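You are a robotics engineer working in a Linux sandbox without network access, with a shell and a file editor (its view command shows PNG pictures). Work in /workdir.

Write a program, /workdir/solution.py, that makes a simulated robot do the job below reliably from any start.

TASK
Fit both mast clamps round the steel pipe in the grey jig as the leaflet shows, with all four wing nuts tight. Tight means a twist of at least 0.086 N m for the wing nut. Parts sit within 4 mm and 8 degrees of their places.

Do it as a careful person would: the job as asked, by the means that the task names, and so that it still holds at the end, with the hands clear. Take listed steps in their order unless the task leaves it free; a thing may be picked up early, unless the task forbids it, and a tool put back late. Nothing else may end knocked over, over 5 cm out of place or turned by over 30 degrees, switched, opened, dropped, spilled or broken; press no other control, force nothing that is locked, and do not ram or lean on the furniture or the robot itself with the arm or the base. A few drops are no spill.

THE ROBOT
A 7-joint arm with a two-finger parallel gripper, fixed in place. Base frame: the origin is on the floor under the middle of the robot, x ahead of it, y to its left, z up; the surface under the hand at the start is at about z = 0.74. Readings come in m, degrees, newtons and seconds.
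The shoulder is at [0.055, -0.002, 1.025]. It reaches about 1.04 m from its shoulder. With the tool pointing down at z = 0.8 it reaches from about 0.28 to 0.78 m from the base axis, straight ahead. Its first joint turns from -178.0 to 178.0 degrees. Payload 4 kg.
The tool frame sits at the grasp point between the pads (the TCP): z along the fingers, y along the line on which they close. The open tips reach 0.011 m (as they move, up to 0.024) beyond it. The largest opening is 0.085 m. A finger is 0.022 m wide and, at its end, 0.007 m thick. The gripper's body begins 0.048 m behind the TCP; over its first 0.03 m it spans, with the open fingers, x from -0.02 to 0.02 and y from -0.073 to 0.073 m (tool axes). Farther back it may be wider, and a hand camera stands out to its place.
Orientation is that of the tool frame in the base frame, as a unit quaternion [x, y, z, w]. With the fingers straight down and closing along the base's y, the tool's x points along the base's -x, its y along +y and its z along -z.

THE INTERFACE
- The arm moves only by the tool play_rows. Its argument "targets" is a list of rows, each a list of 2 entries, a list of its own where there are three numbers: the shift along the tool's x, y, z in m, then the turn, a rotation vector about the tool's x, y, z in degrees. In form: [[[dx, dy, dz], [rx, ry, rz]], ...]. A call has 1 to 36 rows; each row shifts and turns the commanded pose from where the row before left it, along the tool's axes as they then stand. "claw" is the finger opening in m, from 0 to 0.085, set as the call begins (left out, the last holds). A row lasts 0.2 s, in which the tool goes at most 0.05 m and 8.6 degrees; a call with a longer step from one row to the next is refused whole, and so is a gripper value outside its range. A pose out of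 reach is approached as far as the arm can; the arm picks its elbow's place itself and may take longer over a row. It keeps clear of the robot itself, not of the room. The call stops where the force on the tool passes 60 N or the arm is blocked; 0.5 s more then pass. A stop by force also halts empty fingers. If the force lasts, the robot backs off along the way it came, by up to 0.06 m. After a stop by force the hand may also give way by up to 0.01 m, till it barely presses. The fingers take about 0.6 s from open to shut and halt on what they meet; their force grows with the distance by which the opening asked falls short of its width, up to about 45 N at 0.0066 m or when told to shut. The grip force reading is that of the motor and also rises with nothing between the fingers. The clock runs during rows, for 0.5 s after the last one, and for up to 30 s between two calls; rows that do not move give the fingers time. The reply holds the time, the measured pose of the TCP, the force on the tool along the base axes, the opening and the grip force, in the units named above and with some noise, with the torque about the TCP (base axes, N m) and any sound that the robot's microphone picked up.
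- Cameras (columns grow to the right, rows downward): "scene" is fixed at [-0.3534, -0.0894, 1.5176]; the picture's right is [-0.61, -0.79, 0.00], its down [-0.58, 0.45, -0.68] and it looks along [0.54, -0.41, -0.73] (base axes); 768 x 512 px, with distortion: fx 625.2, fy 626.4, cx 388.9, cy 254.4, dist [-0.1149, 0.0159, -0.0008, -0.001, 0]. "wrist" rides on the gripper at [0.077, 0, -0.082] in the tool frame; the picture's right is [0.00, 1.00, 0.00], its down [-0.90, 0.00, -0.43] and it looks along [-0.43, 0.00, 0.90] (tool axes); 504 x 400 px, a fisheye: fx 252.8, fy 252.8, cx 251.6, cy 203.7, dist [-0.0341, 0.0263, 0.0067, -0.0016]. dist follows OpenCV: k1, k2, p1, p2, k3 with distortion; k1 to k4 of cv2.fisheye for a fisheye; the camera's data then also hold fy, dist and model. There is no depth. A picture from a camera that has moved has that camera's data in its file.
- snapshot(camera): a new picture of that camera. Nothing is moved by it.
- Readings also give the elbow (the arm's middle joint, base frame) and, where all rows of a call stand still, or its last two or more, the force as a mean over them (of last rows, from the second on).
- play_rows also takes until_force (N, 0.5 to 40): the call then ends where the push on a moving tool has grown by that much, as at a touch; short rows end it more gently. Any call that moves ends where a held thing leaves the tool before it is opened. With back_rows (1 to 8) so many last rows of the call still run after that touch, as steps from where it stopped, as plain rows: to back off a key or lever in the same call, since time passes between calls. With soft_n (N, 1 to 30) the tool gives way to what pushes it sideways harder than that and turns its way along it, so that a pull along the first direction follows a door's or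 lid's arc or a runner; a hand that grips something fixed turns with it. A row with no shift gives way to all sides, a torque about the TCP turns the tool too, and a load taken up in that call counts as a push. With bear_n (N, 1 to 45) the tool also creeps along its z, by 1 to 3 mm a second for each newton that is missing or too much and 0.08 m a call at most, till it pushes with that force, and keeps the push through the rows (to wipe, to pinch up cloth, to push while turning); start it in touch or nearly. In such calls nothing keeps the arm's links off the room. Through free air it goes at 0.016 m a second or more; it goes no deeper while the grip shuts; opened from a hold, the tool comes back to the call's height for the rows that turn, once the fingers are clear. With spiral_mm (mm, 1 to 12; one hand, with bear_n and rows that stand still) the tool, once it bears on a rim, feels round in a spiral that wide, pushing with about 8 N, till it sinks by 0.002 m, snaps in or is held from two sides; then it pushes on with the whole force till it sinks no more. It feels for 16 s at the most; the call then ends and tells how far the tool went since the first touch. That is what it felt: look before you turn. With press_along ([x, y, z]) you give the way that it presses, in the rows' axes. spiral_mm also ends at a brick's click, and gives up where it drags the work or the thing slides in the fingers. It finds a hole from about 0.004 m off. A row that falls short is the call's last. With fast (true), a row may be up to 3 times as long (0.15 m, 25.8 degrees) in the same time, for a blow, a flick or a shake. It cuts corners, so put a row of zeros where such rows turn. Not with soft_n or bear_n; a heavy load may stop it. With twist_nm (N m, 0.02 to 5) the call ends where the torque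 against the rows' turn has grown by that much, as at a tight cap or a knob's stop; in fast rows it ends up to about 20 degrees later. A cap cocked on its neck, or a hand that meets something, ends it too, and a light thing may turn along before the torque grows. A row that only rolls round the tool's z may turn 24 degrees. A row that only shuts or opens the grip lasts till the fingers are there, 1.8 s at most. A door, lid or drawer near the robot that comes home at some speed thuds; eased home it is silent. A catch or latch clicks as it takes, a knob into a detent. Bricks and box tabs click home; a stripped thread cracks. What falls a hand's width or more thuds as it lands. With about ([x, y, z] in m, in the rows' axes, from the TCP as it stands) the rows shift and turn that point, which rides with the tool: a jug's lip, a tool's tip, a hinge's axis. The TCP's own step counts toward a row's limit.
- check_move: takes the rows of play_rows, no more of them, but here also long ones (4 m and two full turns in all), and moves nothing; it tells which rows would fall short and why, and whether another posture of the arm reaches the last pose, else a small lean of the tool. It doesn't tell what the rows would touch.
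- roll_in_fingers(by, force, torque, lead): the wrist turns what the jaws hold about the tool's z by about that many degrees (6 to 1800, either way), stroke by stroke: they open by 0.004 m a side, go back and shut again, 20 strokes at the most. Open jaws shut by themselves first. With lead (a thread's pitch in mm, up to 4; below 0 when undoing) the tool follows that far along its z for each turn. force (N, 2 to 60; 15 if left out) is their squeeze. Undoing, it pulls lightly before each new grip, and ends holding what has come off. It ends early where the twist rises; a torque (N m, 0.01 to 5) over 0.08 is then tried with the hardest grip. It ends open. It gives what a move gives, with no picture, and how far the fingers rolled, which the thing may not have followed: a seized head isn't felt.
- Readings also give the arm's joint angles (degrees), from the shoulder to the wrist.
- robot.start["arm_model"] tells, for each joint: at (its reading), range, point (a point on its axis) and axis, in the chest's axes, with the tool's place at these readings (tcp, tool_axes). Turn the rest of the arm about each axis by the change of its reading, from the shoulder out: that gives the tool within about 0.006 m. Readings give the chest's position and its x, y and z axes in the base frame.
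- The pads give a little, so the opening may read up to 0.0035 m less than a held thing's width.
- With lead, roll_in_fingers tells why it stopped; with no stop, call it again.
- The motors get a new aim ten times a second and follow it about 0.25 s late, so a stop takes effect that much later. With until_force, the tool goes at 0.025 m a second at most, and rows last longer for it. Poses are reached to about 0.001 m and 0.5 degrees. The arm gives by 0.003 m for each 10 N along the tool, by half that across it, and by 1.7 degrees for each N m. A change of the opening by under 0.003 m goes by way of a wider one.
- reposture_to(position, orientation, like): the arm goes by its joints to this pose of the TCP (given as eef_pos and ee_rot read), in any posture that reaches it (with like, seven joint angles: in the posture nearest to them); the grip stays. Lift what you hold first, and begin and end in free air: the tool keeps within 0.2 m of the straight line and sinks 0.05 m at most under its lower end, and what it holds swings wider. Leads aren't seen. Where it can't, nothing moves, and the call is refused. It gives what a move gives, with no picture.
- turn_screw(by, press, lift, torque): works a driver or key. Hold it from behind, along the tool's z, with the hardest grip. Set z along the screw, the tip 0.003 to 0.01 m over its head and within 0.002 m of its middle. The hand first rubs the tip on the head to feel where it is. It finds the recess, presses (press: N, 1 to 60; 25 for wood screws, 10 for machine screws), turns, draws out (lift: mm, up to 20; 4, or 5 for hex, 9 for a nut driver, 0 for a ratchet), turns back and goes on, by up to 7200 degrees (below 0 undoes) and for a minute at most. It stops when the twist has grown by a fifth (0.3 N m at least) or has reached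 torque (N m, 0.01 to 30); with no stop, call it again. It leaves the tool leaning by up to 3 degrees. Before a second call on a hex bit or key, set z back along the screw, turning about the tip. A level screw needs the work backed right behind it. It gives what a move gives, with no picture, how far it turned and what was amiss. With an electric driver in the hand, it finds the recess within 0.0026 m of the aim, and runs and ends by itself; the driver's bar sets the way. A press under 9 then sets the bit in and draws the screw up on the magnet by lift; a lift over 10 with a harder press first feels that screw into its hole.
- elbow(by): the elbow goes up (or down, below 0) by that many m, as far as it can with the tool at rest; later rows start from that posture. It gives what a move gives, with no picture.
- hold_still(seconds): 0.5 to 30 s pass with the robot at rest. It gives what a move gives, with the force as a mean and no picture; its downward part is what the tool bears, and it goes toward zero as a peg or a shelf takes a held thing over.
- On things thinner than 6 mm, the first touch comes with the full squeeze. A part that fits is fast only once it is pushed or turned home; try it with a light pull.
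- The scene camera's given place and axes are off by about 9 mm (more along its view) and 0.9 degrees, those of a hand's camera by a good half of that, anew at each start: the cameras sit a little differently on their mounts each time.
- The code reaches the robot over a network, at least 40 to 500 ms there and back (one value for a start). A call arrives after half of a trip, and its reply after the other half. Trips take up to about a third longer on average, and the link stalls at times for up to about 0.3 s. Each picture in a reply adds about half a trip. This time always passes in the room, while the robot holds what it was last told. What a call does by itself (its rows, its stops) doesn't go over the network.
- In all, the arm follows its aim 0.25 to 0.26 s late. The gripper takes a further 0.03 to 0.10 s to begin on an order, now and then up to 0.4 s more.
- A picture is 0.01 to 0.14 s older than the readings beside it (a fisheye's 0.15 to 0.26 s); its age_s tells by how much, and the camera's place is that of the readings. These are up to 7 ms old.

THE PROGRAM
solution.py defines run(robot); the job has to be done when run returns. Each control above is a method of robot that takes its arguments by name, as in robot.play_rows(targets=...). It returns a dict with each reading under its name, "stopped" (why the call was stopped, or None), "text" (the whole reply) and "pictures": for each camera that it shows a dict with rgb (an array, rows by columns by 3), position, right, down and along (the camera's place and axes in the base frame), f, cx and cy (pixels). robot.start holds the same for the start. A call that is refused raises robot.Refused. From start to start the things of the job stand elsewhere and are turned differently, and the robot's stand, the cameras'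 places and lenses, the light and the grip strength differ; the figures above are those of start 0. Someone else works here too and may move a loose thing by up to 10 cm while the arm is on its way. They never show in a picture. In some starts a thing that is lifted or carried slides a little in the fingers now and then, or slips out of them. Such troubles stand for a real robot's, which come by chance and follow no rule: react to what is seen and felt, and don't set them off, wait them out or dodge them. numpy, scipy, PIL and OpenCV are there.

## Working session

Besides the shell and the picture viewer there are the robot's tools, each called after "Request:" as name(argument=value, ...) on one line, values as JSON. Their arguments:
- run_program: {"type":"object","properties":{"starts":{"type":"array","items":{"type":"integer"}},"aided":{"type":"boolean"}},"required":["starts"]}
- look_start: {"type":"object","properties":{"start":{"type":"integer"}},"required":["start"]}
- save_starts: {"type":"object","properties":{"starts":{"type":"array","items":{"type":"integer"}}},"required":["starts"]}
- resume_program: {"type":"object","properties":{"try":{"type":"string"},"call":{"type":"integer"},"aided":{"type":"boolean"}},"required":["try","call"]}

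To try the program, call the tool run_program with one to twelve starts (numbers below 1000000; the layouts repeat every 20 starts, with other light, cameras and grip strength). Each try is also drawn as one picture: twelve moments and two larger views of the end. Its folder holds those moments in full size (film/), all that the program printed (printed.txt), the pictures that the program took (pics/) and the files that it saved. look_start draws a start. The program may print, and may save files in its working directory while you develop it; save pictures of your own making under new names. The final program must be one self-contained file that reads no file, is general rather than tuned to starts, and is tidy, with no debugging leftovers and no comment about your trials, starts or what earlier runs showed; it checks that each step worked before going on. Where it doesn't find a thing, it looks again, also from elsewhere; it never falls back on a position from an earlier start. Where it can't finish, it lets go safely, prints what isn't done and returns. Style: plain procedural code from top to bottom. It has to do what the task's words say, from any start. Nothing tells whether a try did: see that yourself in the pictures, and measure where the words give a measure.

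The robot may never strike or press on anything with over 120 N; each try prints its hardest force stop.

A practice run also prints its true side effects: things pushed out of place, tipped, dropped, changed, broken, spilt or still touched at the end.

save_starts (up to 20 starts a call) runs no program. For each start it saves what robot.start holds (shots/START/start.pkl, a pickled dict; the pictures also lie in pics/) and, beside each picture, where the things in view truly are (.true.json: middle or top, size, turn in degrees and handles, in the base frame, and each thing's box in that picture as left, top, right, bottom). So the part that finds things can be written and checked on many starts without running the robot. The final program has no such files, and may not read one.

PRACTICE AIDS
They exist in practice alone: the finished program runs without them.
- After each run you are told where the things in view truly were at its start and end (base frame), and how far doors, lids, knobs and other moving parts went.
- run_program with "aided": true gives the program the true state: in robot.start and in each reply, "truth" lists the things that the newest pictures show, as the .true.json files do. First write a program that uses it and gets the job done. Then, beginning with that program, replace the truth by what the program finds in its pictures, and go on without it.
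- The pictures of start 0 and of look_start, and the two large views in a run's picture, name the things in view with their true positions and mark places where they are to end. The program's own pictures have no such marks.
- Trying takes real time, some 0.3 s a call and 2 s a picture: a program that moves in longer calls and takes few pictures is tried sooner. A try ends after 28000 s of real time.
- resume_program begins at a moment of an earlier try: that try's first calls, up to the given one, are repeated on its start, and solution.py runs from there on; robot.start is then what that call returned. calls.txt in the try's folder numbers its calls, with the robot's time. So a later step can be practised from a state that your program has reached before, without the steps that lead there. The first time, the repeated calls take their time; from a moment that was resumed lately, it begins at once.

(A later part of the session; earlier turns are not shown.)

```bash
cd /workdir; cat src/c_vision.py src/d_find.py
```

```text
# ---------------------------------------------------------------- pictures

def make_view(picture, reply):
    """A wrist picture with its colour measures and the pose of the tool that took it."""
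    view = SimpleNamespace(lens=picture, opening=reply["opening"], tcp=np.array(reply["eef_pos"]),
                           tool=Rotation.from_quat(reply["ee_rot"]).as_matrix())
    u, _, v = np.linalg.svd(np.column_stack([picture["right"], picture["down"], picture["along"]]))
    view.axes = u @ v
    red, green, blue = np.log(picture["rgb"].astype(np.float32) + 10).transpose(2, 0, 1)
    view.colour = np.dstack([(red + green + blue) / 3, red - green, green - blue])
    return with_slopes(view)


def with_slopes(view):
    view.slopes = {}
    for blur in (1.0, 2.0):
        smooth = cv2.GaussianBlur(view.colour * CHANNEL_WEIGHT, (0, 0), blur) * blur / 8
        dx, dy = cv2.Sobel(smooth, -1, 1, 0), cv2.Sobel(smooth, -1, 0, 1)
        view.slopes[blur] = np.dstack([(dx * dx).sum(2), (dx * dy).sum(2), (dy * dy).sum(2)])
    return view


CHANNEL_WEIGHT = np.array([0.7, 1.0, 1.4], np.float32)


def mask_hand(view):
    """Marks the pixels that show the room: inside the lens's circle and not covered by the hand."""
    height, width = view.colour.shape[:2]
    hidden = np.zeros((height, width), np.uint8)
    grid = np.array(list(product(np.linspace(0, 1, 4), repeat=3)))
    for low, high in hand_boxes(view.opening)[:11]:
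        corners = project(view, view.tcp + (low + grid * (high - low)) @ view.tool.T)
        cv2.fillConvexPoly(hidden, cv2.convexHull(np.round(corners).astype(np.int32)), 1)
    margin = 3 if S.calibrated else 31
    view.free = 1 - cv2.dilate(hidden, np.ones((margin, margin), np.uint8))
    rows, columns = np.mgrid[:height, :width]
    view.free[np.hypot(columns - view.lens["cx"], rows - view.lens["cy"]) > 1.12 * view.lens["f"]] = 0
    view.free[:2], view.free[-2:], view.free[:, :2], view.free[:, -2:] = 0, 0, 0, 0
    return view


def covered(view, items):
    """The pixels that these things cover."""
    mask = np.zeros(view.free.shape, np.uint8)
    for item in items:
        points = body(item)
        size = {"leaflet": 0.009, "jig": 0.006}.get(item.kind, 0.004)
        sizes = np.ceil(size * view.lens["f"] / np.linalg.norm(points - eye(view), axis=1))
        for pixel, size in zip(np.round(project(view, points)).astype(int).tolist(), sizes.astype(int).tolist()):
            cv2.circle(mask, pixel, size, 1, -1)
    return mask


def without(view, items):
    """The view with these things masked."""
    return SimpleNamespace(**{**vars(view), "free": view.free * (1 - covered(view, items))})


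def look():
    """Takes a wrist picture with the arm at rest."""
    must(rest(1))
    shot = S.robot.snapshot(camera="wrist")
    keep(shot)
    view = mask_hand(make_view(shot["pictures"]["wrist"], S.reply))
    return without(view, [carried(S.held)]) if S.held else view


def eye(view):
    return view.tcp + view.axes @ S.mount[:3]


def project(view, points):
    x, y, z = np.moveaxis((points - eye(view)) @ (view.axes @ Rotation.from_rotvec(S.mount[3:]).as_matrix()), -1, 0)
    off_axis = np.hypot(x, y) + 1e-12
    angle = np.minimum(np.arctan2(off_axis, z), 1.4)
    scale = angle * np.polyval([*view.lens["dist"][::-1], 1], angle ** 2) / off_axis
    return np.stack([view.lens["cx"] + view.lens["f"] * scale * x, view.lens["cy"] + view.lens["fy"] * scale * y], -1)


def pick_pixels(image, pixels, mode=cv2.INTER_LINEAR):
    grid = pixels.astype(np.float32).reshape(-1, pixels.shape[-2], 2)
    return cv2.remap(image, grid, None, mode).reshape(pixels.shape[:-1] + image.shape[2:])


def outline(view, item, edges):
    """The edge points of a thing that show in a view (in its own axes), their pixels and normals there."""
    to_eye = (eye(view) - item.p) @ item.R - edges[:, :3]
    sideways, rod = np.cross(edges[:, 3:6], to_eye), edges[:, 12:]
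    sine = np.clip(rod / (np.linalg.norm(sideways, axis=1, keepdims=True) + 1e-9), -1, 1)
    sideways, to_eye = unit(sideways), unit(to_eye)
    points = edges[:, :3] + rod * (np.sqrt(1 - sine ** 2) * sideways + sine * np.cross(sideways, edges[:, 3:6]))
    shows = np.maximum((edges[:, 6:9] * to_eye).sum(1), (edges[:, 9:12] * to_eye).sum(1)) >= 0
    shows &= np.abs((edges[:, 3:6] * to_eye).sum(1)) < 0.93
    points, tangents = points[shows], edges[shows, 3:6]
    pixels = project(view, item.p + points @ item.R.T)
    along = unit(project(view, item.p + (points + 1e-4 * tangents) @ item.R.T) - pixels)
    return points, pixels, along[:, ::-1] * [1, -1]


def edge_match(view, pixels, normals, blur):
    """For each pixel: how well an edge with this normal is there (0 to 1), and whether it can be seen."""
    xx, xy, yy = np.moveaxis(pick_pixels(view.slopes[blur], pixels), -1, 0)
    nx, ny = normals.T
    across = np.maximum(xx * nx * nx + 2 * xy * nx * ny + yy * ny * ny, 0)
    seen = pick_pixels(view.free, pixels, cv2.INTER_NEAREST)
    return seen * np.tanh(np.sqrt(across) / 0.07) * (across / (xx + yy + 1e-9)) ** 2, seen


def agreement(views, item, shifts=np.zeros((1, 3)), blur=1.0, edges=None):
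    """How well a thing's edges show in the views (0 to 1), for each of several shifts of it."""
    total, count = np.zeros(len(shifts)), np.zeros(len(shifts))
    for view in views:
        points, _, normals = outline(view, item, EDGES[item.kind] if edges is None else edges)
        match, seen = edge_match(view, project(view, item.p + points @ item.R.T + shifts[:, None]), normals, blur)
        total += match.sum(1)
        count += np.maximum(seen.sum(1), 0.5 * len(points) / len(views))
    return total / count


def edge_offsets(view, pixels, normals, reach):
    """How far along each normal the nearest strong edge lies, in pixels, and how much to trust it."""
    steps = np.arange(-reach - 2, reach + 2.1, 0.5)
    profile = pick_pixels(view.colour, pixels[:, None] + steps[:, None] * normals[:, None], cv2.INTER_CUBIC)
    slope = np.linalg.norm(ndimage.gaussian_filter1d(profile * CHANNEL_WEIGHT, 1.2, axis=1, order=1), axis=2) * 2
    peak = (slope >= np.roll(slope, 1, 1)) & (slope >= np.roll(slope, -1, 1)) & (np.abs(steps) <= reach)
    merit = peak * np.tanh(slope / 0.12) * np.exp(-(steps / reach) ** 2)
    row, best = np.arange(len(pixels)), np.clip(merit.argmax(1), 1, len(steps) - 2)
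    before, at, after = slope[row, best - 1], slope[row, best], slope[row, best + 1]
    offset = steps[best] + 0.25 * np.clip((after - before) / (2 * at - before - after + 1e-9), -1, 1)
    found = pixels + offset[:, None] * normals
    return offset, (merit[row, best] > 0) * edge_match(view, found, normals, 1.0)[0]


def fit_edges(views, item, freedom, reaches=(4, 3, 2, 1.5, 1.5), edges=None, mount=None):
    """Moves a thing so that its edges lie on those in the views. Each row of freedom is a way it may
    move, as large as is likely: a shift in m and a turn in degrees. With mount, the camera may move too."""
    edges = EDGES[item.kind] if edges is None else edges
    p, R, mount0, ways = item.p, item.R, S.mount, len(freedom)

    def apply(x):
        change = x[:ways] @ freedom
        item.p, item.R = p + change[:3], spin(change[3:]) @ R
        if mount is not None:
            S.mount = mount0 + x[ways:] * mount

    x = np.zeros(ways + (0 if mount is None else 6))
    for reach in reaches:
        pairs = []
        for view in views:
            points, pixels, normals = outline(view, item, edges)
            offset, trust = edge_offsets(view, pixels, normals, reach)
            pairs.append((view, points, normals, pixels + offset[:, None] * normals, trust))
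        trust = np.concatenate([pair[4] for pair in pairs])

        def misses(x):
            apply(x)
            return np.concatenate([((project(view, item.p + points @ item.R.T) - found) * normals).sum(1)
                                   for view, points, normals, found, _ in pairs])

        miss = misses(x)
        slope = np.column_stack([(misses(x + 0.01 * way) - miss) / 0.01 for way in np.eye(len(x))])
        step = np.zeros(len(x))
        for _ in range(5):
            weight = trust / (1 + ((miss + slope @ step) / (0.35 * reach)) ** 2)
            step = -np.linalg.solve(slope.T * weight @ slope + np.eye(len(x)), slope.T * weight @ miss + x)
        x = x + step
        apply(x)
    item.score = agreement(views, item, edges=edges)[0]
    return item


def loose(across=0.01, up=0.0, yaw=5.0, tilt=0.0):
    """The freedom of a thing that lies somewhere."""
    sizes = np.array([across, across, up, tilt, tilt, yaw])
    return np.diag(sizes)[sizes > 0]


# ---------------------------------------------------------------- finding things

# For each kind: its colour, the map's cell size, the turn after which it looks the same, the least score to believe.
LOOKS = {"jig": ("grey", 0.005, 180, 0.4), "leaflet": ("grey", 0.008, 360, 0.3),
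         "tray": ("red", 0.005, 180, 0.3), "pipe tray": ("red", 0.005, 180, 0.3),
         "pipe": ("grey", 0.004, 180, 0.3), "bolt": ("brass", 0.002, 360, 0.35),
         "saddle": ("brass", 0.003, 180, 0.35), "nut": ("brass", 0.002, 180, 0.2)}
# The ways a part can rest, the usual one first, and how many of them a fall may end in.
RESTS = {"bolt": [spin(90 * Y), spin(90 * Y) @ spin(180 * UP)],
         "saddle": [spin(turn) for turn in (0 * X, 180 * X, 90 * X, -90 * X, 90 * Y, -90 * Y)],
         "nut": [spin(turn * X) for turn in (0, 90, -90, 123, -123)]}
FALLS = {"saddle": 4, "nut": 5}


def learn_wood(views):
    colours = np.vstack([view.colour[view.free > 0] for view in views])
    S.wood = np.median(colours[(colours[:, 2] > 0.15) & (colours[:, 1] > 0) & (colours[:, 1] < 0.45)], axis=0)


def stuff(view, name):
    """How much each pixel looks like brass, red, grey, cloth or bare wood (0 to 1)."""
    _, red, yellow = np.moveaxis(cv2.GaussianBlur(view.colour, (0, 0), 0.8) - S.wood, -1, 0)
    cloth = (red < -0.5) | (yellow < -0.6)
    measure = {"brass": (yellow + 0.33 * np.maximum(red, 0) - 0.05) / 0.15 - 9 * cloth, "red": (red - 0.2) / 0.15,
               "grey": -(red + yellow + 0.2) / 0.15 - 99 * cloth, "cloth": 1.0 * cloth,
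               "wood": (0.2 - np.hypot(red, yellow)) / 0.05}[name]
    image = np.clip(measure, 0, 1).astype(np.float32)
    if name == "red":
        for patch in cv2.findContours((image > 0.5).astype(np.uint8), cv2.RETR_EXTERNAL, cv2.CHAIN_APPROX_SIMPLE)[0]:
            cv2.fillConvexPoly(image, cv2.convexHull(patch), 1)
    return image


def table_grid(centre, half, cell, z):
    steps = np.arange(-half, half + cell / 2, cell)
    x, y = np.meshgrid(centre[0] + steps, centre[1] + steps)
    return np.dstack([x, y, np.full_like(x, z)])


def mosaic(views, images, grid):
    """The images merged into one map from above; also where anything of it was seen."""
    total, weights = 0, 1e-9
    for view, image in zip(views, images):
        pixels, ray = project(view, grid), eye(view) - grid
        weight = pick_pixels(view.free, pixels, cv2.INTER_NEAREST) * (ray[..., 2] / (ray ** 2).sum(-1)) ** 4
        total, weights = total + weight * pick_pixels(image, pixels), weights + weight
    return (total / weights).astype(np.float32), weights > 1e-3


def leaflet_pattern(yaw, cell):
    """A pattern that answers to the leaflet's foot: pale behind it, but not before it or beside it."""
    x, y, _ = np.moveaxis((table_grid((0, 0), 0.3, cell, 0) @ spin(yaw * UP)) - LEAFLET_FOOT, -1, 0)
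    x, behind = abs(x), (y > 0) & (y < 0.05)
    parts = ((x < 0.21) & behind, 1), ((x < 0.21) & (y < 0) & (y > -0.03), -1), ((x > 0.22) & (x < 0.27) & behind, -1)
    return sum(sign * part / part.sum() for part, sign in parts).astype(np.float32)


def footprint(points, cell):
    """A pattern that answers to a patch of this shape with nothing like it round about."""
    ring = 3
    half = int(np.abs(points[:, :2]).max() / cell) + ring + 2
    inside = np.zeros((2 * half + 1, 2 * half + 1), np.uint8)
    inside[tuple(np.round(points[:, 1::-1] / cell).astype(int).T + half)] = 1
    inside = cv2.morphologyEx(inside, cv2.MORPH_CLOSE, np.ones((3, 3), np.uint8))
    around = cv2.dilate(inside, np.ones((2 * ring + 1, 2 * ring + 1), np.uint8)) - inside
    return (inside / inside.sum() - around / around.sum()).astype(np.float32)


def ground(points):
    """The height of what the trays and the jig's plate offer to stand on under these points."""
    height = np.full(len(points), S.table)
    for item in S.things:
        x, y, _ = np.abs((points - item.p) @ item.R).T
        if item.kind in TRAY_HALF:
            height[(x < TRAY_HALF[item.kind][0]) & (y < TRAY_HALF[item.kind][1])] = S.table + TRAY_FLOOR
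        if item.kind == "jig":
            height[(x < 0.11) & (y < 0.055)] = S.table + PLATE_TOP
    return height


def guesses(views, images, kind, lie, centre, half, count):
    """The likeliest poses of a thing that lies this way, judged by its colour alone."""
    _, cell, period, _ = LOOKS[kind]
    points = SOLID[kind] @ lie.T
    height = max(0, -points[:, 2].min())
    seen_at = {"bolt": 0.016, "pipe": 0.026, "saddle": 0.018, "nut": 0.011}.get(kind, 0.008)
    grid = table_grid(centre, half, cell, S.table + seen_at)
    plan, _ = mosaic(views, images, grid)
    yaws = np.arange(0, period, 6 if cell > 0.003 else 12)
    if kind == "leaflet":
        yaws = S.middle - 90 + np.arange(-48, 49, 4)
    patterns = [leaflet_pattern(yaw, cell) if kind == "leaflet" else footprint(points @ spin(yaw * UP).T, cell) for yaw in yaws]
    scores = np.array([cv2.filter2D(plan, -1, pattern, borderType=cv2.BORDER_CONSTANT) for pattern in patterns])
    best = scores.max(0) * (np.linalg.norm((grid - S.shoulder)[..., :2], axis=2) < 1.05)
    peaks = np.argwhere((best == ndimage.maximum_filter(best, 11)) & (best > 0.12))
    found = []
    for row, column in sorted(peaks, key=lambda at: -best[tuple(at)])[:count]:
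        p = grid[row, column].copy()
        p[2] = ground(p[None])[0] + height if kind in COUNTS else S.table
        found.append(thing(kind, p, spin(yaws[scores[:, row, column].argmax()] * UP) @ lie))
    return found


def sharpen(views, item):
    """From a rough pose of a thing to the one where its edges match best."""
    across, yaws, heights, freedom = {
        "leaflet": (np.arange(-0.04, 0.041, 0.005)[:, None] * X, (-3, 0, 3), [0], loose(0.02, 0, 4)),
        "nut": (None, range(-90, 90, 15), (0, 0.003), loose(0.004, 0.002, 10, 2 if item.R[2, 2] > 0.7 else 8)),
        "saddle": (None, (-6, 0, 6), (0, 0.005), loose(0.005, 0.005, 8, 8)),
        "bolt": (None, (-6, 0, 6), (0, 0.005, 0.01), loose(0.005, 0.004, 8, 2)),
        "pipe": (None, (0,), (0, 0.003), loose(0.008, 0.003, 6, 1))}.get(item.kind, (None, (0,), [0], loose(0.01, 0, 5)))
    steps = np.arange(-0.006, 0.0061, 0.002)
    if across is None:
        shifts = np.array(list(product(steps, steps, heights)))
    else:
        shifts = np.vstack([(across + 3 * step * Y) @ item.R.T for step in steps])
    trials = []
    for yaw in yaws:
        trial = thing(item.kind, item.p, spin(yaw * UP) @ item.R)
        scores = agreement(views, trial, shifts, 2.0)
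        trial.p, trial.score = trial.p + shifts[scores.argmax()], scores.max()
        trials.append(trial)
    reaches = (3, 2, 1.5, 1.5) if item.kind in ("nut", "bolt") else (8, 6, 4, 3, 2, 1.5)
    trials = [fit_edges(views, trial, freedom, reaches) for trial in sorted(trials, key=lambda t: -t.score)[:2]]
    best = max(trials, key=lambda t: t.score)
    if item.kind == "pipe":
        shifts = np.arange(-0.04, 0.0401, 0.001)[:, None] * best.R[:, 0]
        best.p = best.p + shifts[agreement(views, best, shifts, edges=pipe_ends()).argmax()]
        fit_edges(views, best, loose(0.002, 0.002, 2, 1), (2, 1.5, 1.5))
    return best


def fill(views, images, item):
    """How much of a thing's body shows its colour in the views."""
    pixels = [project(view, body(item)) for view in views]
    seen = np.array([pick_pixels(view.free, at, cv2.INTER_NEAREST) for view, at in zip(views, pixels)])
    return (seen * np.array([pick_pixels(image, at) for image, at in zip(images, pixels)])).sum() / (seen.sum() + 20)


def best_views(views, p, count=3):
    """The views that show a place from nearest by."""
    def merit(view):
        around = p + 0.015 * np.array([X, -X, Y, -Y])
        return pick_pixels(view.free, project(view, around), cv2.INTER_NEAREST).mean() / np.linalg.norm(eye(view) - p)
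    ranked = sorted(views, key=merit, reverse=True)[:count]
    return [view for view in ranked if merit(view) >= 0.6 * merit(ranked[0])]


def find(views, kind, count=1, centre=None, half=None, besides=(), fallen=False, hints=()):
    """Up to count things of a kind that the views show round a place, other than those besides."""
    colour, _, _, least = LOOKS[kind]
    if centre is None:
        centre, half = S.shoulder + 0.5 * heading(S.middle), 0.75
    for view in views:
        view.image = stuff(view, colour) * (1 - covered(view, besides))
    rough = [(hint, 1.0) for hint in hints]
    for index, lie in enumerate(RESTS.get(kind, [np.eye(3)])[:FALLS.get(kind, 1) if fallen else 1]):
        rough += [(guess, 0.88 if index else 1.0)
                  for guess in guesses(views, [view.image for view in views], kind, lie, centre, half, 2 * count + 2)]
    trials = []
    for guess, likelihood in rough:
        near = best_views(views, guess.p, 4 if kind == "leaflet" else 3)
        item = sharpen(near, guess)
        item.merit = likelihood * item.score * np.sqrt(fill(near, [view.image for view in near], item))
        trials.append(item)
    found = []
    for item in sorted(trials, key=lambda t: -t.merit):
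        apart = {"nut": 0.012, "bolt": 0.03, "saddle": 0.025}.get(kind, 0.1)
        if item.merit > least and all(np.linalg.norm(middle(item) - middle(other)) > apart for other in found):
            found.append(item)
    S.trials = trials
    return found[:count]


def middle(item):
    return body(item).mean(0)


def lay_flat(item):
    """Takes a part that all but rests flat on the table or in a tray to rest exactly so."""
    if item.kind in RESTS:
        tilt = min((turn_onto(item.R @ lie[2], UP) for lie in RESTS[item.kind]), key=np.linalg.norm)
        centre = middle(item)
        flat = thing(item.kind, centre + spin(tilt) @ (item.p - centre), spin(tilt) @ item.R)
        floor = ground(body(flat))
        gap = body(flat)[:, 2].min() - floor.max()
        if np.linalg.norm(tilt) < (25 if item.kind == "nut" else 4) and np.ptp(floor) == 0 and gap < 0.003:
            item.p, item.R = flat.p - gap * UP, flat.R


def find_trays(views, bolts):
    """Both trays; the one that the U-bolts lie in has its y pointing from their tips to their bends."""
    trays = find(views, "tray", 2)
    for index, tray in enumerate(trays):
        inside = [bolt for bolt in bolts if np.linalg.norm(middle(bolt) - tray.p) < 0.12]
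        trials = [thing("pipe tray" if inside else "tray", tray.p, spin(yaw * UP) @ tray.R) for yaw in (0, 90, 180, 270)]
        if inside:
            trials = [max(trials, key=lambda t: -t.R[:, 1] @ inside[0].R[:, 2])]
        near = [in_red(view) for view in best_views(views, tray.p, 6)]
        trials = [fit_edges(near, trial, loose(0.005, 0, 2), (8, 6, 4, 3, 2, 1.5)) for trial in trials[:2]]
        trays[index] = max(trials, key=lambda t: t.score)
    return trays


def map_table(views):
    """Notes where the table is bare, with the distance to its edge or to cloth, and the space that cloth may fill."""
    centre = S.shoulder + 0.5 * heading(S.middle)
    grid = table_grid(centre, 0.75, 0.01, S.table)
    wood, seen = mosaic(views, [np.maximum.reduce([stuff(view, name) for name in ("wood", "red", "brass")]) for view in views], grid)
    clear = ndimage.distance_transform_edt(seen & (wood > 0.5)) * 0.01
    S.bare = np.dstack([grid, clear])[clear > 0.04]
    images = [cv2.morphologyEx(stuff(view, "cloth"), cv2.MORPH_CLOSE, np.ones((15, 15), np.uint8)) for view in views]
    layers = []
    filled = np.ones(grid.shape[:2], bool)
    for z in np.arange(0.005, 0.13, 0.01):
        pixels = [project(view, grid + z * UP) for view in views]
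        shown = np.array([pick_pixels(view.free, at, cv2.INTER_NEAREST) for view, at in zip(views, pixels)]) > 0
        cloth = np.array([pick_pixels(image, at) for image, at in zip(images, pixels)]) > 0.5
        filled = ndimage.binary_dilation(filled) & (cloth | ~shown).all(0) & shown.any(0)
        layers.append(grid[filled] + z * UP)
    S.cloth = np.insert(np.vstack(layers), 3, 0, axis=1)


def in_red(view):
    """The view with nothing in it but the outlines of what is red."""
    plain = SimpleNamespace(**vars(view))
    plain.colour = np.repeat(np.clip(view.colour[..., 1:2] - S.wood[1], 0.1, 0.45), 3, axis=2)
    return with_slopes(plain)
```

```bash
cd /workdir; cat src/e_plan.py src/f_look.py
```

```text
# ---------------------------------------------------------------- room for the hand

CORNERS = np.array(list(product((0, 1), repeat=3)))
BOX_MARGIN = np.array([0.0012] * 2 + [0.002] * 6 + [0.004] * 2 + [0.005] * 3 + [0.015])


def others(item):
    return [other for other in S.things if other is not item]


def surroundings(without=None):
    """Points on everything in the way, with a fourth column: the berth that each is given."""
    bodies = [np.insert(body(item), 3, 0.007 if item.kind == "leaflet" else 0, axis=1) for item in others(without)]
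    return np.vstack(bodies + [np.zeros((0, 4))])


def gaps(boxes, p, R, points, within):
    """For each box that rides with the tool, the distances to the points within reach of it, less their berth."""
    local = (R.T @ (points[:, :3] - p).T).astype(np.float32)
    low, high = boxes[:, 0, :, None] - within, boxes[:, 1, :, None] + within
    near = np.flatnonzero(((local > low.min(0)) & (local < high.max(0))).all(0))
    box, point = np.nonzero(((local[:, near] > low) & (local[:, near] < high)).all(1))
    at = local[:, near[point]].T
    outside = np.maximum(np.maximum(boxes[box, 0] - at, at - boxes[box, 1]), 0)
    return box, np.linalg.norm(outside, axis=1) - points[near[point], 3]


def room(p, R, opening, points, load=None, enough=0.03):
    """How much more room than it needs the hand has at a pose, with a load given by its box."""
    boxes, margin = hand_boxes(opening), BOX_MARGIN
    if load is not None:
        boxes, margin = np.concatenate([boxes, [load]]), np.append(margin, 0.003)
    corners = p + (boxes[:, :1] + CORNERS * (boxes[:, 1:] - boxes[:, :1])) @ R.T
    above = (corners[..., 2] - ground(corners.reshape(-1, 3)).reshape(-1, 8)).min(1) - margin + 0.0007
    if above.min() < 0:
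        return above.min()
    box, gap = gaps(boxes, p, R, points, enough + 0.012)
    return min((gap - margin[box]).min(initial=enough), above[2:].min(), above[:2].min() + 0.004)


def in_cloth(p, R, opening):
    """How many points of cloth the hand is in."""
    return len(gaps(hand_boxes(opening), p, R, S.cloth, 0.004)[0])


def load_box():
    if S.held is None:
        return None
    points = S.held.in_hand.p + SOLID[S.held.kind] @ S.held.in_hand.R.T
    return np.array([points.min(0), points.max(0)])


def routes(p, R):
    """Ways to a pose, the lowest and straightest first, each as a way up, a way across and a way down."""
    for height, inward in product((0.09, 0.12, 0.15, 0.19, 0.24, 0.3), (False, True)):
        ends = [(drawn_in(np.r_[at[:2], max(at[2], S.table + height)], axes), axes) for at, axes in ((S.p, S.R), (p, R))]
        stops = ends
        if inward:
            between = S.shoulder + 0.5 * heading(azimuth(S.p) + wrap(azimuth(p) - azimuth(S.p)) / 2)
            between[2] = max(end[0][2] for end in ends)
            twist = np.clip((twist_at(S.p, S.R) + twist_at(p, R)) / 2, -150, 150)
            stops = [ends[0], (between, with_twist(between, pointing_down(0), twist)), ends[1]]
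        rise = line(S.p, S.R, *ends[0]) if np.linalg.norm(ends[0][0] - S.p) > 1e-6 else []
        descent = line(*ends[1], p, R) if np.linalg.norm(ends[1][0] - p) > 1e-6 else []
        yield rise, [pose for a, b in zip(stops, stops[1:]) for pose in arc(*a, *b)], descent


def clearance(poses, opening):
    points, load = np.vstack([surroundings(S.held), S.cloth]), load_box()
    return min(room(*pose, opening, points, load) for pose in poses)


def go_over(p, R, claw):
    """Goes to a pose, up and over whatever is in the way."""
    opening = max(S.reply["opening"], claw or 0)
    wanted = min(0.02, clearance([(S.p, S.R), (p, R)], opening)) - 0.001
    best = (-np.inf, None)
    for rise, across, descent in routes(p, R):
        merit = clearance(across + descent[:-1], opening)
        merit -= 0.003 * sum(not (reachable(*pose) and posture(*pose)[5] > 12) for pose in across[2:-2])
        if merit > best[0] + 0.001:
            best = (merit, rise + across + descent)
        if merit >= max(wanted, 0.012) or merit >= wanted and min(at[2] for at, _ in across) > S.table + 0.14:
            break
    log("travel", len(best[1]), round(best[0], 4), round(wanted, 4), "top", round(max(q[2] for q, _ in best[1]), 3))
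    must(follow(best[1] + [(p, R)], **({} if claw is None else {"claw": claw})))


def perch(joints):
    """An upright posture with a well bent wrist and one halfway to these joints, with room all along that way."""
    p, _ = forward(joints)
    twist = np.clip(wrap(joints[6] + joints[4] * np.cos(np.radians(joints[5]))), -120, 120)
    options = []
    for height, reach in product((0.15, 0.22), (0.52, 0.44)):
        at = np.r_[(S.shoulder + reach * heading(azimuth(p)))[:2], S.table + height]
        upright = posture(at, with_twist(at, pointing_down(0), twist))
        for share in (0.5, 0.75, 1.0):
            via = np.r_[upright[:4] + (1 - share) * (joints - upright)[:4], upright[4:] + share * (joints - upright)[4:]]
            way = [forward(between) for between in np.vstack([np.linspace(upright, via, 8), np.linspace(via, joints, 8)])]
            options.append((min(0.022, clearance(way, S.reply["opening"])) - 0.02 * height - 0.004 * share, upright, via))
    log("perch", np.round([o[0] for o in options], 3))
    return max(options, key=lambda option: option[0])[1:]


def travel(p, R, claw=None):
    """Goes to a pose. Where the wrist has to pass through straight, it does so by the joints, in free air."""
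    raise_elbow()
    if not well_bent(joints_now()):
        if S.p[2] < S.table + 0.09:
            move(drawn_in(S.p + 0.04 * UP, S.R), step=0.02)
        for joints in perch(joints_now())[::-1]:
            reposture(joints)
    if well_bent(posture(p, R)):
        return go_over(p, R, claw)
    above = posture(drawn_in(np.r_[p[:2], max(p[2], S.table + 0.085)], R), R)
    upright, via = perch(above)
    go_over(*forward(upright), claw)
    reposture(via)
    reposture(above)
    must(follow(line(S.p, S.R, p, R) + [(p, R)]))


# ---------------------------------------------------------------- grips

def grip(yaw, pitch, at, depth, width, spare, cost, final=False, lie=np.eye(3)):
    """A way to hold a part, as the tool's pose in the part's axes. With the part lying as lie turns it, the
    tool's x heads to yaw, the hand leans back by pitch, and the fingers reach depth below the point at."""
    R = pointing_down(yaw) @ spin(pitch * Y)
    side = np.sign(pitch)
    ahead = side * min(0.011, depth / np.tan(np.radians(2 * abs(pitch)) + 1e-6))
    p = at - ahead * heading(yaw) - depth * UP - R @ [-0.011 * side, 0, finger_tip(width)]
    return SimpleNamespace(p=lie.T @ p, R=lie.T @ R, width=width, opening=min(0.085, width + spare),
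                           cost=cost + abs(pitch) / 30, final=final)


def all_grips():
    grips = {kind: [] for kind in ("bolt", "pipe", "saddle", "nut")}
    for lie in RESTS["bolt"]:
        for pitch, cost in ((50, 0), (55, 0.3), (60, 0.6), (45, 0.5)):
            for inset, depth, extra in ((0.002, 0.0112, -1.5), (0.003, 0.008, 0), (0.008, 0.003, 4)):
                grips["bolt"].append(grip(180, pitch, -inset * X, depth, 0.065, 0.015, cost + extra, True, lie))
        for yaw, pitch, depth in product((0, 180), (0, 10, -10, 20, -20, 35), (0.006, 0.003)):
            grips["bolt"].append(grip(yaw, pitch, -0.0385 * X, depth, 0.065, 0.015, 2 * (depth < 0.005), False, lie))
    for yaw, pitch, rolled in product((0, 180), (0, 12, -12, 25, -25, 38), range(-45, 46, 15)):
        grips["pipe"].append(grip(yaw, pitch, 0 * X, 0.0135, 0.048, 0.024, abs(rolled) / 60, True, spin(rolled * X)))
    for yaw, pitch in product((0, 180), (0, 12, -12, 24, -24, 36, -36, 48)):
        if abs(pitch) < 30:
            grips["saddle"].append(grip(yaw, pitch, 0 * X, 0.007 if pitch == 0 else 0.0085, 0.028, 0.017, 0, True))
        for along in (0, 0.018, -0.018):
            grips["saddle"].append(grip(yaw, pitch, along * X, 0.012, 0.028, 0.014, 1 + 30 * abs(along)))
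        grips["saddle"].append(grip(yaw + 90, pitch, 0 * X, 0.012, 0.082, 0.003, 4))
        for askew in (0, 12, -12, 24, -24):
            for spare in (0.016, 0.007):
                grips["nut"].append(grip(yaw + askew, pitch, 0.007 * UP, 0.005, 0.0155, spare,
                                         abs(askew) / 20 + (spare < 0.01), pitch == 0))
        for end, depth in product((1, -1), (0.007, 0.004, 0.002)):
            grips["nut"].append(grip(yaw, pitch, np.array([end * (0.0195 if pitch == 0 else 0.016), 0, 0.0165]),
                                     depth, 0.003, 0.009, 3 - 200 * depth))
        grips["nut"].append(grip(yaw + 90, pitch, 0.015 * UP, 0.007, 0.038, 0.012, 3.5))
    for yaw, pitch, lie in product((0, 180), (0, 20, -20, 36, -36, 45, -45, 54, -54), RESTS["saddle"][1:4]):
        low, high = (extreme(SOLID["saddle"] @ lie.T, axis=0) for extreme in (np.min, np.max))
        at = np.array([np.copysign(0.025, pitch * heading(yaw)[0]), (low[1] + high[1]) / 2, high[2]])
        grips["saddle"].append(grip(yaw, pitch, at, 0.014, high[1] - low[1], 0.016, 1, False, lie))
        grips["saddle"].append(grip(yaw + 90, pitch, at * [0, 1, 1], 0.014, 0.082, 0.003, 4, False, lie))
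    for yaw, pitch, lie in product((0, 180), (0, 10, -10, 20, -20, 32, -32), RESTS["nut"][1:]):
        floor = (SOLID["nut"] @ lie.T)[:, 2].min() + 0.0008
        for across, along, width, cost in ((90, 0.014, 0.038, 2), (0, 0.0085, 0.018, 3)):
            at = lie @ (along * UP)
            grips["nut"].append(grip(yaw + across, pitch, at, at[2] - floor, width, 0.012, cost + abs(pitch) / 20, False, lie))
    return grips


GRIPS = all_grips()


def tool_pose(item, hold):
    return item.p + item.R @ hold.p, item.R @ hold.R


def effort(item, hold, points):
    """What it costs to have the hand round a part this way; infinite where it cannot be done."""
    p, R = tool_pose(item, hold)
    if R[2, 2] > -0.45 or not reachable(p, R):
        return np.inf
    spare = 0.004
    for back, opening in ((0, hold.opening), (0, hold.width), (0.025, hold.opening)):
        spare = room(p - back * R[:, 2], R, opening, points, enough=spare)
        if spare <= 0:
            return np.inf
    *_, elbow, _, bend, twist = posture(p, R)
    return (400 * (0.004 - spare) + min(8, 0.3 * in_cloth(p, R, hold.opening)) + (1 + R[2, 2])
            + max(0, 30 - elbow) / 20 + max(0, abs(twist) - 100) / 80 + max(0, bend - 100, 20 - abs(bend)) / 20)


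def free_spots(item, count=2):
    """Places on the bare table, within easy reach, with nothing near."""
    spots = S.bare
    points = np.vstack([surroundings(item), S.cloth])
    clear = np.minimum(KDTree(points[:, :2]).query(spots[:, :2])[0], spots[:, 3])
    reach = np.linalg.norm((spots[:, :3] - S.shoulder)[:, :2], axis=1)
    merit = np.minimum(clear, 0.09) - 0.2 * abs(reach - 0.55) - 0.03 * np.linalg.norm(spots[:, :3] - item.p, axis=1)
    merit[clear < 0.05] = -1
    found = []
    while len(found) < count and merit.max() > -1:
        found.append(spots[merit.argmax(), :3])
        merit[np.linalg.norm(spots[:, :3] - found[-1], axis=1) < 0.08] = -1
    return found


def stages(item):
    """Poses in which a part may be put down to be taken anew."""
    poses = []
    rails = [tray for tray in S.things if tray.kind == "pipe tray" and item.kind == "bolt"]
    for tray, side, yaw, flip in product(rails, (1, -1), (90, 78, 102), (0, 180)):
        R = tray.R @ spin(yaw * UP) @ spin(90 * Y) @ spin(flip * UP)
        pose = thing("bolt", tray.p + tray.R @ [side * 0.05, 0.0475, RAIL_TOP + ROD] + 0.0385 * R[:, 2], R)
        if all(KDTree(body(other)).query(body(pose))[0].min() > 0.004 for other in others(item) if other is not tray):
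            poses.append(pose)
    lies = RESTS.get(item.kind, [np.eye(3)])
    if item.kind == "nut":  # let go leaning this little, a nut drops onto its foot
        lies = lies[:3] + [spin(30 * X), spin(-30 * X)]
    for spot, lie, yaw in product(free_spots(item), lies[:1] if item.R[2, 2] > 0.7 else lies, range(0, 360, 45)):
        height = -(SOLID[item.kind] @ lie.T)[:, 2].min()
        pose = thing(item.kind, spot + height * UP, spin((azimuth(spot) + yaw) * UP) @ lie)
        pose.p[:2] += (spot - middle(pose))[:2]
        poses.append(pose)
    return poses


def choose(item, goals):
    """The next grip on a part, where to take it with that, and whether that is one of the goals."""
    grips, points = GRIPS[item.kind], surroundings(item)

    def efforts(poses):
        return np.array([[effort(pose, hold, points) for hold in grips] for pose in poses]).reshape(-1, len(grips))

    own = np.array([hold.cost + 3 * sum(hold is snag for snag in item.snags) for hold in grips])
    here = own + efforts([item])[0]
    there = np.where([hold.final for hold in grips], efforts(goals) if goals else [[0]], np.inf)
    poses, onward = list(goals) or [None], there
    if (here + there).min() > 4:
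        poses += stages(item)
        staged = efforts(poses[len(there):])
        for _ in range(3):
            finish = (own + staged + onward.min(0)).min(1, keepdims=True)
            onward = np.vstack([there, 3 + staged + finish])
    pose, best = np.unravel_index((here + onward).argmin(), onward.shape)
    S.cost = (here + onward).min()
    if here[best] + onward[pose, best] == np.inf:
        raise Setback(f"no way to grip the {item.kind}")
    return grips[best], poses[pose], pose < len(there)


def fitted(*place):
    """The part that sits in a place of the assembly, or None."""
    return next((item for item in S.things if item.place == place), None)


def goals_for(kind, station):
    """All the poses in which a part sits right in the jig; the station, 1 or -1, names the clamp."""
    jig = S.jig
    if kind == "pipe":
        return [thing(kind, jig.p + PIPE_AXIS * UP, jig.R @ spin(yaw * UP) @ spin(rolled * X))
                for yaw, rolled in product((0, 180), range(-45, 46, 15))]
    height, yaws = {"bolt": (BOLT_TIPS, (0, 180)), "saddle": (SADDLE_TOP, (90, -90))}[kind]
    p = jig.p + jig.R @ [station * POST_X, 0, height]
    if kind == "saddle":
        p[:2] = fitted("bolt", station).p[:2]
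    return [thing(kind, p, jig.R @ spin(yaw * UP)) for yaw in yaws]


# ---------------------------------------------------------------- looking round

CAMERA = np.array([0.077, 0.0, -0.082])
COUNTS = {"pipe": 1, "saddle": 2, "bolt": 2, "nut": 4}


def of_kind(kind):
    return [item for item in S.things if item.kind == kind]


def lookalikes(kind, without=None):
    """The known things that could be mistaken for one of this kind."""
    return [item for item in others(without) if item.kind == "leaflet" or LOOKS[item.kind][0] == LOOKS[kind][0]]


def overview(offsets, reach=0.47):
    """Pictures from high up, at these headings from the middle of the work place."""
    views = []
    for offset in sorted(offsets, reverse=wrap(azimuth(S.p) - S.middle) > 0):
        a = S.middle + offset
        p = S.shoulder + reach * heading(a)
        p[2] = S.table + 0.28
        travel(p, pointing_down(a, 35 if reach > 0.45 else 15, a + 180), claw=0.085)
        views.append(look())
    return views


def viewpoint(target, distance, twist, lean, toward):
    """The pose from which the camera has a place in full view, or None if the hand cannot be there."""
    a = azimuth(target)
    R = pointing_down(a + twist, lean, a + toward)
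    p = target - R @ (CAMERA + distance * unit(np.array([-0.15, 0, 1])))
    p[2] = max(p[2], S.table + 0.075)
    near = drawn_in(p, R)
    if np.linalg.norm(near - p) < 0.06 and reachable(near, R) and well_bent(posture(near, R)):
        if clearance([(near, R)], 0.085) > 0.012:
            return near, R
    return None


def look_at(target, distance=0.17, avoid=None):
    """A picture of a place from as steeply above as can be. With avoid, from elsewhere than that view."""
    options = []
    for twist, lean, further in product(range(-120, 121, 30), (0, 10, 20, 30, 40), (0, 0.04, 0.09)):
        options.append((abs(twist - twist_at(S.p, S.R)) / 100 + lean / 15 + 40 * further, distance + further, twist, lean, 180))
        options += [(cost + 0.3, *same, toward) for cost, *same, _ in options[-1:] for toward in (110, -110, 0) if lean]
    for _, *option in sorted(options):
        pose = viewpoint(target, *option)
        if pose is None:
            continue
        sight = unit(target - pose[0] - pose[1] @ CAMERA)
        if avoid is None or sight @ unit(target - eye(avoid)) < np.cos(np.radians(19)):
            travel(*pose, claw=None if S.held else 0.085)
            return look()
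    raise Setback("no place to look from")


def look_twice(target, distance=0.17):
    first = look_at(target, distance)
    return [first, look_at(target, distance, first)]


def calibrate():
    """Finds the jig exactly, and with it how the camera really sits on the hand."""
    views = []
    for twist, lean, toward, distance in ((-150, 0, 0, 0.2), (-60, 25, -60, 0.21), (-60, 25, 180, 0.18), (30, 0, 0, 0.16),
                                          (30, 30, 90, 0.22), (120, 25, 120, 0.18), (150, 0, 0, 0.24), (150, 25, -90, 0.22)):
        for share, further in product((1, 0.6, 0.3), (0, 0.05)):
            pose = viewpoint(S.jig.p + PLATE_TOP * UP, distance + further, twist * share, lean, toward)
            if pose is not None:
                travel(*pose)
                views.append(look())
                break
    fit_edges(views, S.jig, loose(0.01, 0.01, 3), (16, 10, 6, 4, 3, 2, 1.5, 1.5), mount=np.array([0.005] * 3 + [0.01] * 3))
    log("calibrated", len(views), S.mount, S.jig.p, S.jig.score)
    if len(views) < 4 or S.jig.score < 0.6:
        raise Setback("the jig does not show clearly")
    S.calibrated, S.table = True, S.jig.p[2]
    return views


def survey():
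    """Finds the jig, the parts and what stands round them."""
    S.things, S.cloth, views = [], np.zeros((0, 4)), []
    for offsets in ((-40, -13, 13, 40), (-66, -27, 0, 27, 66)):
        views += overview(offsets)
        learn_wood(views)
        leaflet = find(views, "leaflet")
        jig = find(views, "jig", besides=leaflet)
        if leaflet and jig:
            break
    if not jig:
        raise Setback("the jig was not found")
    S.jig, S.things = jig[0], leaflet + jig
    map_table(views)
    views = [mask_hand(view) for view in views + calibrate()]
    map_table(views)
    leaflet = find(views, "leaflet") or leaflet
    S.things = leaflet + jig + find(views, "tray", 2)
    for kind, count in COUNTS.items():
        S.things += find(views, kind, count, besides=lookalikes(kind))
    S.things = [item for item in S.things if item.kind != "tray"] + find_trays(views, of_kind("bolt"))
    log("survey", [(t.kind, t.p.round(3).tolist(), round(t.score, 2)) for t in S.things])


def search(kind):
    """Looks over the whole table for the parts of a kind that are not accounted for."""
    for offsets, reach in (((-40, -13, 13, 40), 0.47), ((-60, -30, 0, 30, 60), 0.4), ((-50, -25, 0, 25, 50), 0.56)):
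        missing = COUNTS[kind] - len(of_kind(kind))
        if missing:
            found = find(overview(offsets, reach), kind, missing, besides=lookalikes(kind), fallen=True)
            log("search", kind, [(t.p.round(3), round(t.merit, 2)) for t in found])
            S.things += found


def locate(item):
    """Finds a loose part anew from close by. Returns the views that show it."""
    for _ in range(3):
        centre = middle(item)
        views = look_twice(centre, 0.2 if item.kind == "pipe" else 0.16)
        for half in (0.06, 0.17):
            found = find(views, item.kind, 1, centre, half, lookalikes(item.kind, item), True, [item])
            if found and (half > 0.1 or found[0].merit > 0.45):
                break
        else:
            break
        item.p, item.R, item.score = found[0].p, found[0].R, found[0].score
        scores = [agreement([view], item)[0] for view in views]
        log("located", item.kind, item.p, item.R[2].round(2), round(found[0].merit, 2), np.round(scores, 2), versus(item))
        if np.linalg.norm(middle(item) - centre) < 0.03 and min(scores) > 0.4:
            lay_flat(item)
            return views
    S.things = others(item)
    raise Setback(f"the {item.kind} is not where it was")


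def jig_shows(views, jig):
    """Whether both the long and the short edges of the jig's plate are there, as far as they can be seen."""
    scores = []
    for edges in (EDGES["jig"][np.abs(EDGES["jig"][:, axis]) > 0.5] for axis in (3, 4)):
        match, seen = np.hstack([edge_match(view, *outline(view, jig, edges)[1:], 1.0) for view in views])
        scores.append((match.sum() + 3) / (seen.sum() + 6))
    S.cost = np.round(scores, 2)
    return min(scores) > 0.33


def follow_jig(views, gain=0.0):
    """Brings the pose of the jig, and of all that is in it, up to date, if its edges then match better by gain.
    Tells whether it is still about where it was."""
    inside = [item for item in S.things if item.place]
    views = [without(view, inside) for view in views]
    jig = fit_edges(views, copy_of(S.jig), loose(0.003, 0, 1.5), (6, 4, 3, 2, 1.5))
    if not jig_shows(views, jig):
        log("jig lost", S.cost)
        views, gain = look_twice(S.jig.p, 0.24), 0.0
        jig = next(iter(find(views, "jig", 1, S.jig.p, 0.25, of_kind("leaflet"), hints=[S.jig])), None)
        if jig is None:
            raise Setback("the jig does not show clearly")
        if jig.R[:, 0] @ S.jig.R[:, 0] < 0:
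            jig.R = jig.R @ spin(180 * UP)
    turn, origin = jig.R @ S.jig.R.T, S.jig.p
    log("jig", ((jig.p - origin) * 1e3).round(1), turn_between(S.jig.R, jig.R)[2].round(2), round(jig.score, 2), round(agreement(views, S.jig)[0], 2), S.cost)
    if agreement(views, jig)[0] > agreement(views, S.jig)[0] + gain:
        for item in inside + [S.jig]:
            item.p, item.R = jig.p + turn @ (item.p - origin), turn @ item.R
    return np.linalg.norm(S.jig.p - origin) < 0.01


def inspect(item, distance):
    """Two views of a part in the jig, by which the jig is also found anew."""
    for _ in range(3):
        views = look_twice(item.p, distance)
        if follow_jig(views):
            return views
    raise Setback("the jig does not stay in its place")


def leg_edges(length, tips=(LEG_Y * Y, -LEG_Y * Y)):
    """The ends of a U-bolt's legs."""
    return np.vstack([np.vstack([rod_sides(tip, tip - length * UP, ROD, 0.0015), circle(tip, 0.0036, 20)]) for tip in tips])


def measure_legs(views, bolt, length):
    """Finds a U-bolt that stands in the jig by as much of its legs as shows."""
    edges = leg_edges(length)
    across, along = S.jig.R[:, 1], S.jig.R[:, 0]
    shifts = np.array([a * across + b * along for a in np.arange(-0.003, 0.0031, 0.0005) for b in (-0.0005, 0, 0.0005)])
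    bolt.p = bolt.p + shifts[agreement(views, bolt, shifts, edges=edges).argmax()]
    none = np.zeros(3)
    freedom = np.array([np.r_[0.0015 * across, none], np.r_[0.0005 * along, none], np.r_[0.0005 * UP, none],
                        np.r_[none, 1.5 * along], np.r_[none, 0.4 * UP]])
    fit_edges(views, bolt, freedom, (2, 1.5, 1.5), edges)
    log("legs", ((bolt.p - S.jig.p) @ S.jig.R * 1e3).round(1), (bolt.R[:, 2] @ S.jig.R).round(3), round(bolt.score, 2), versus(bolt))
```

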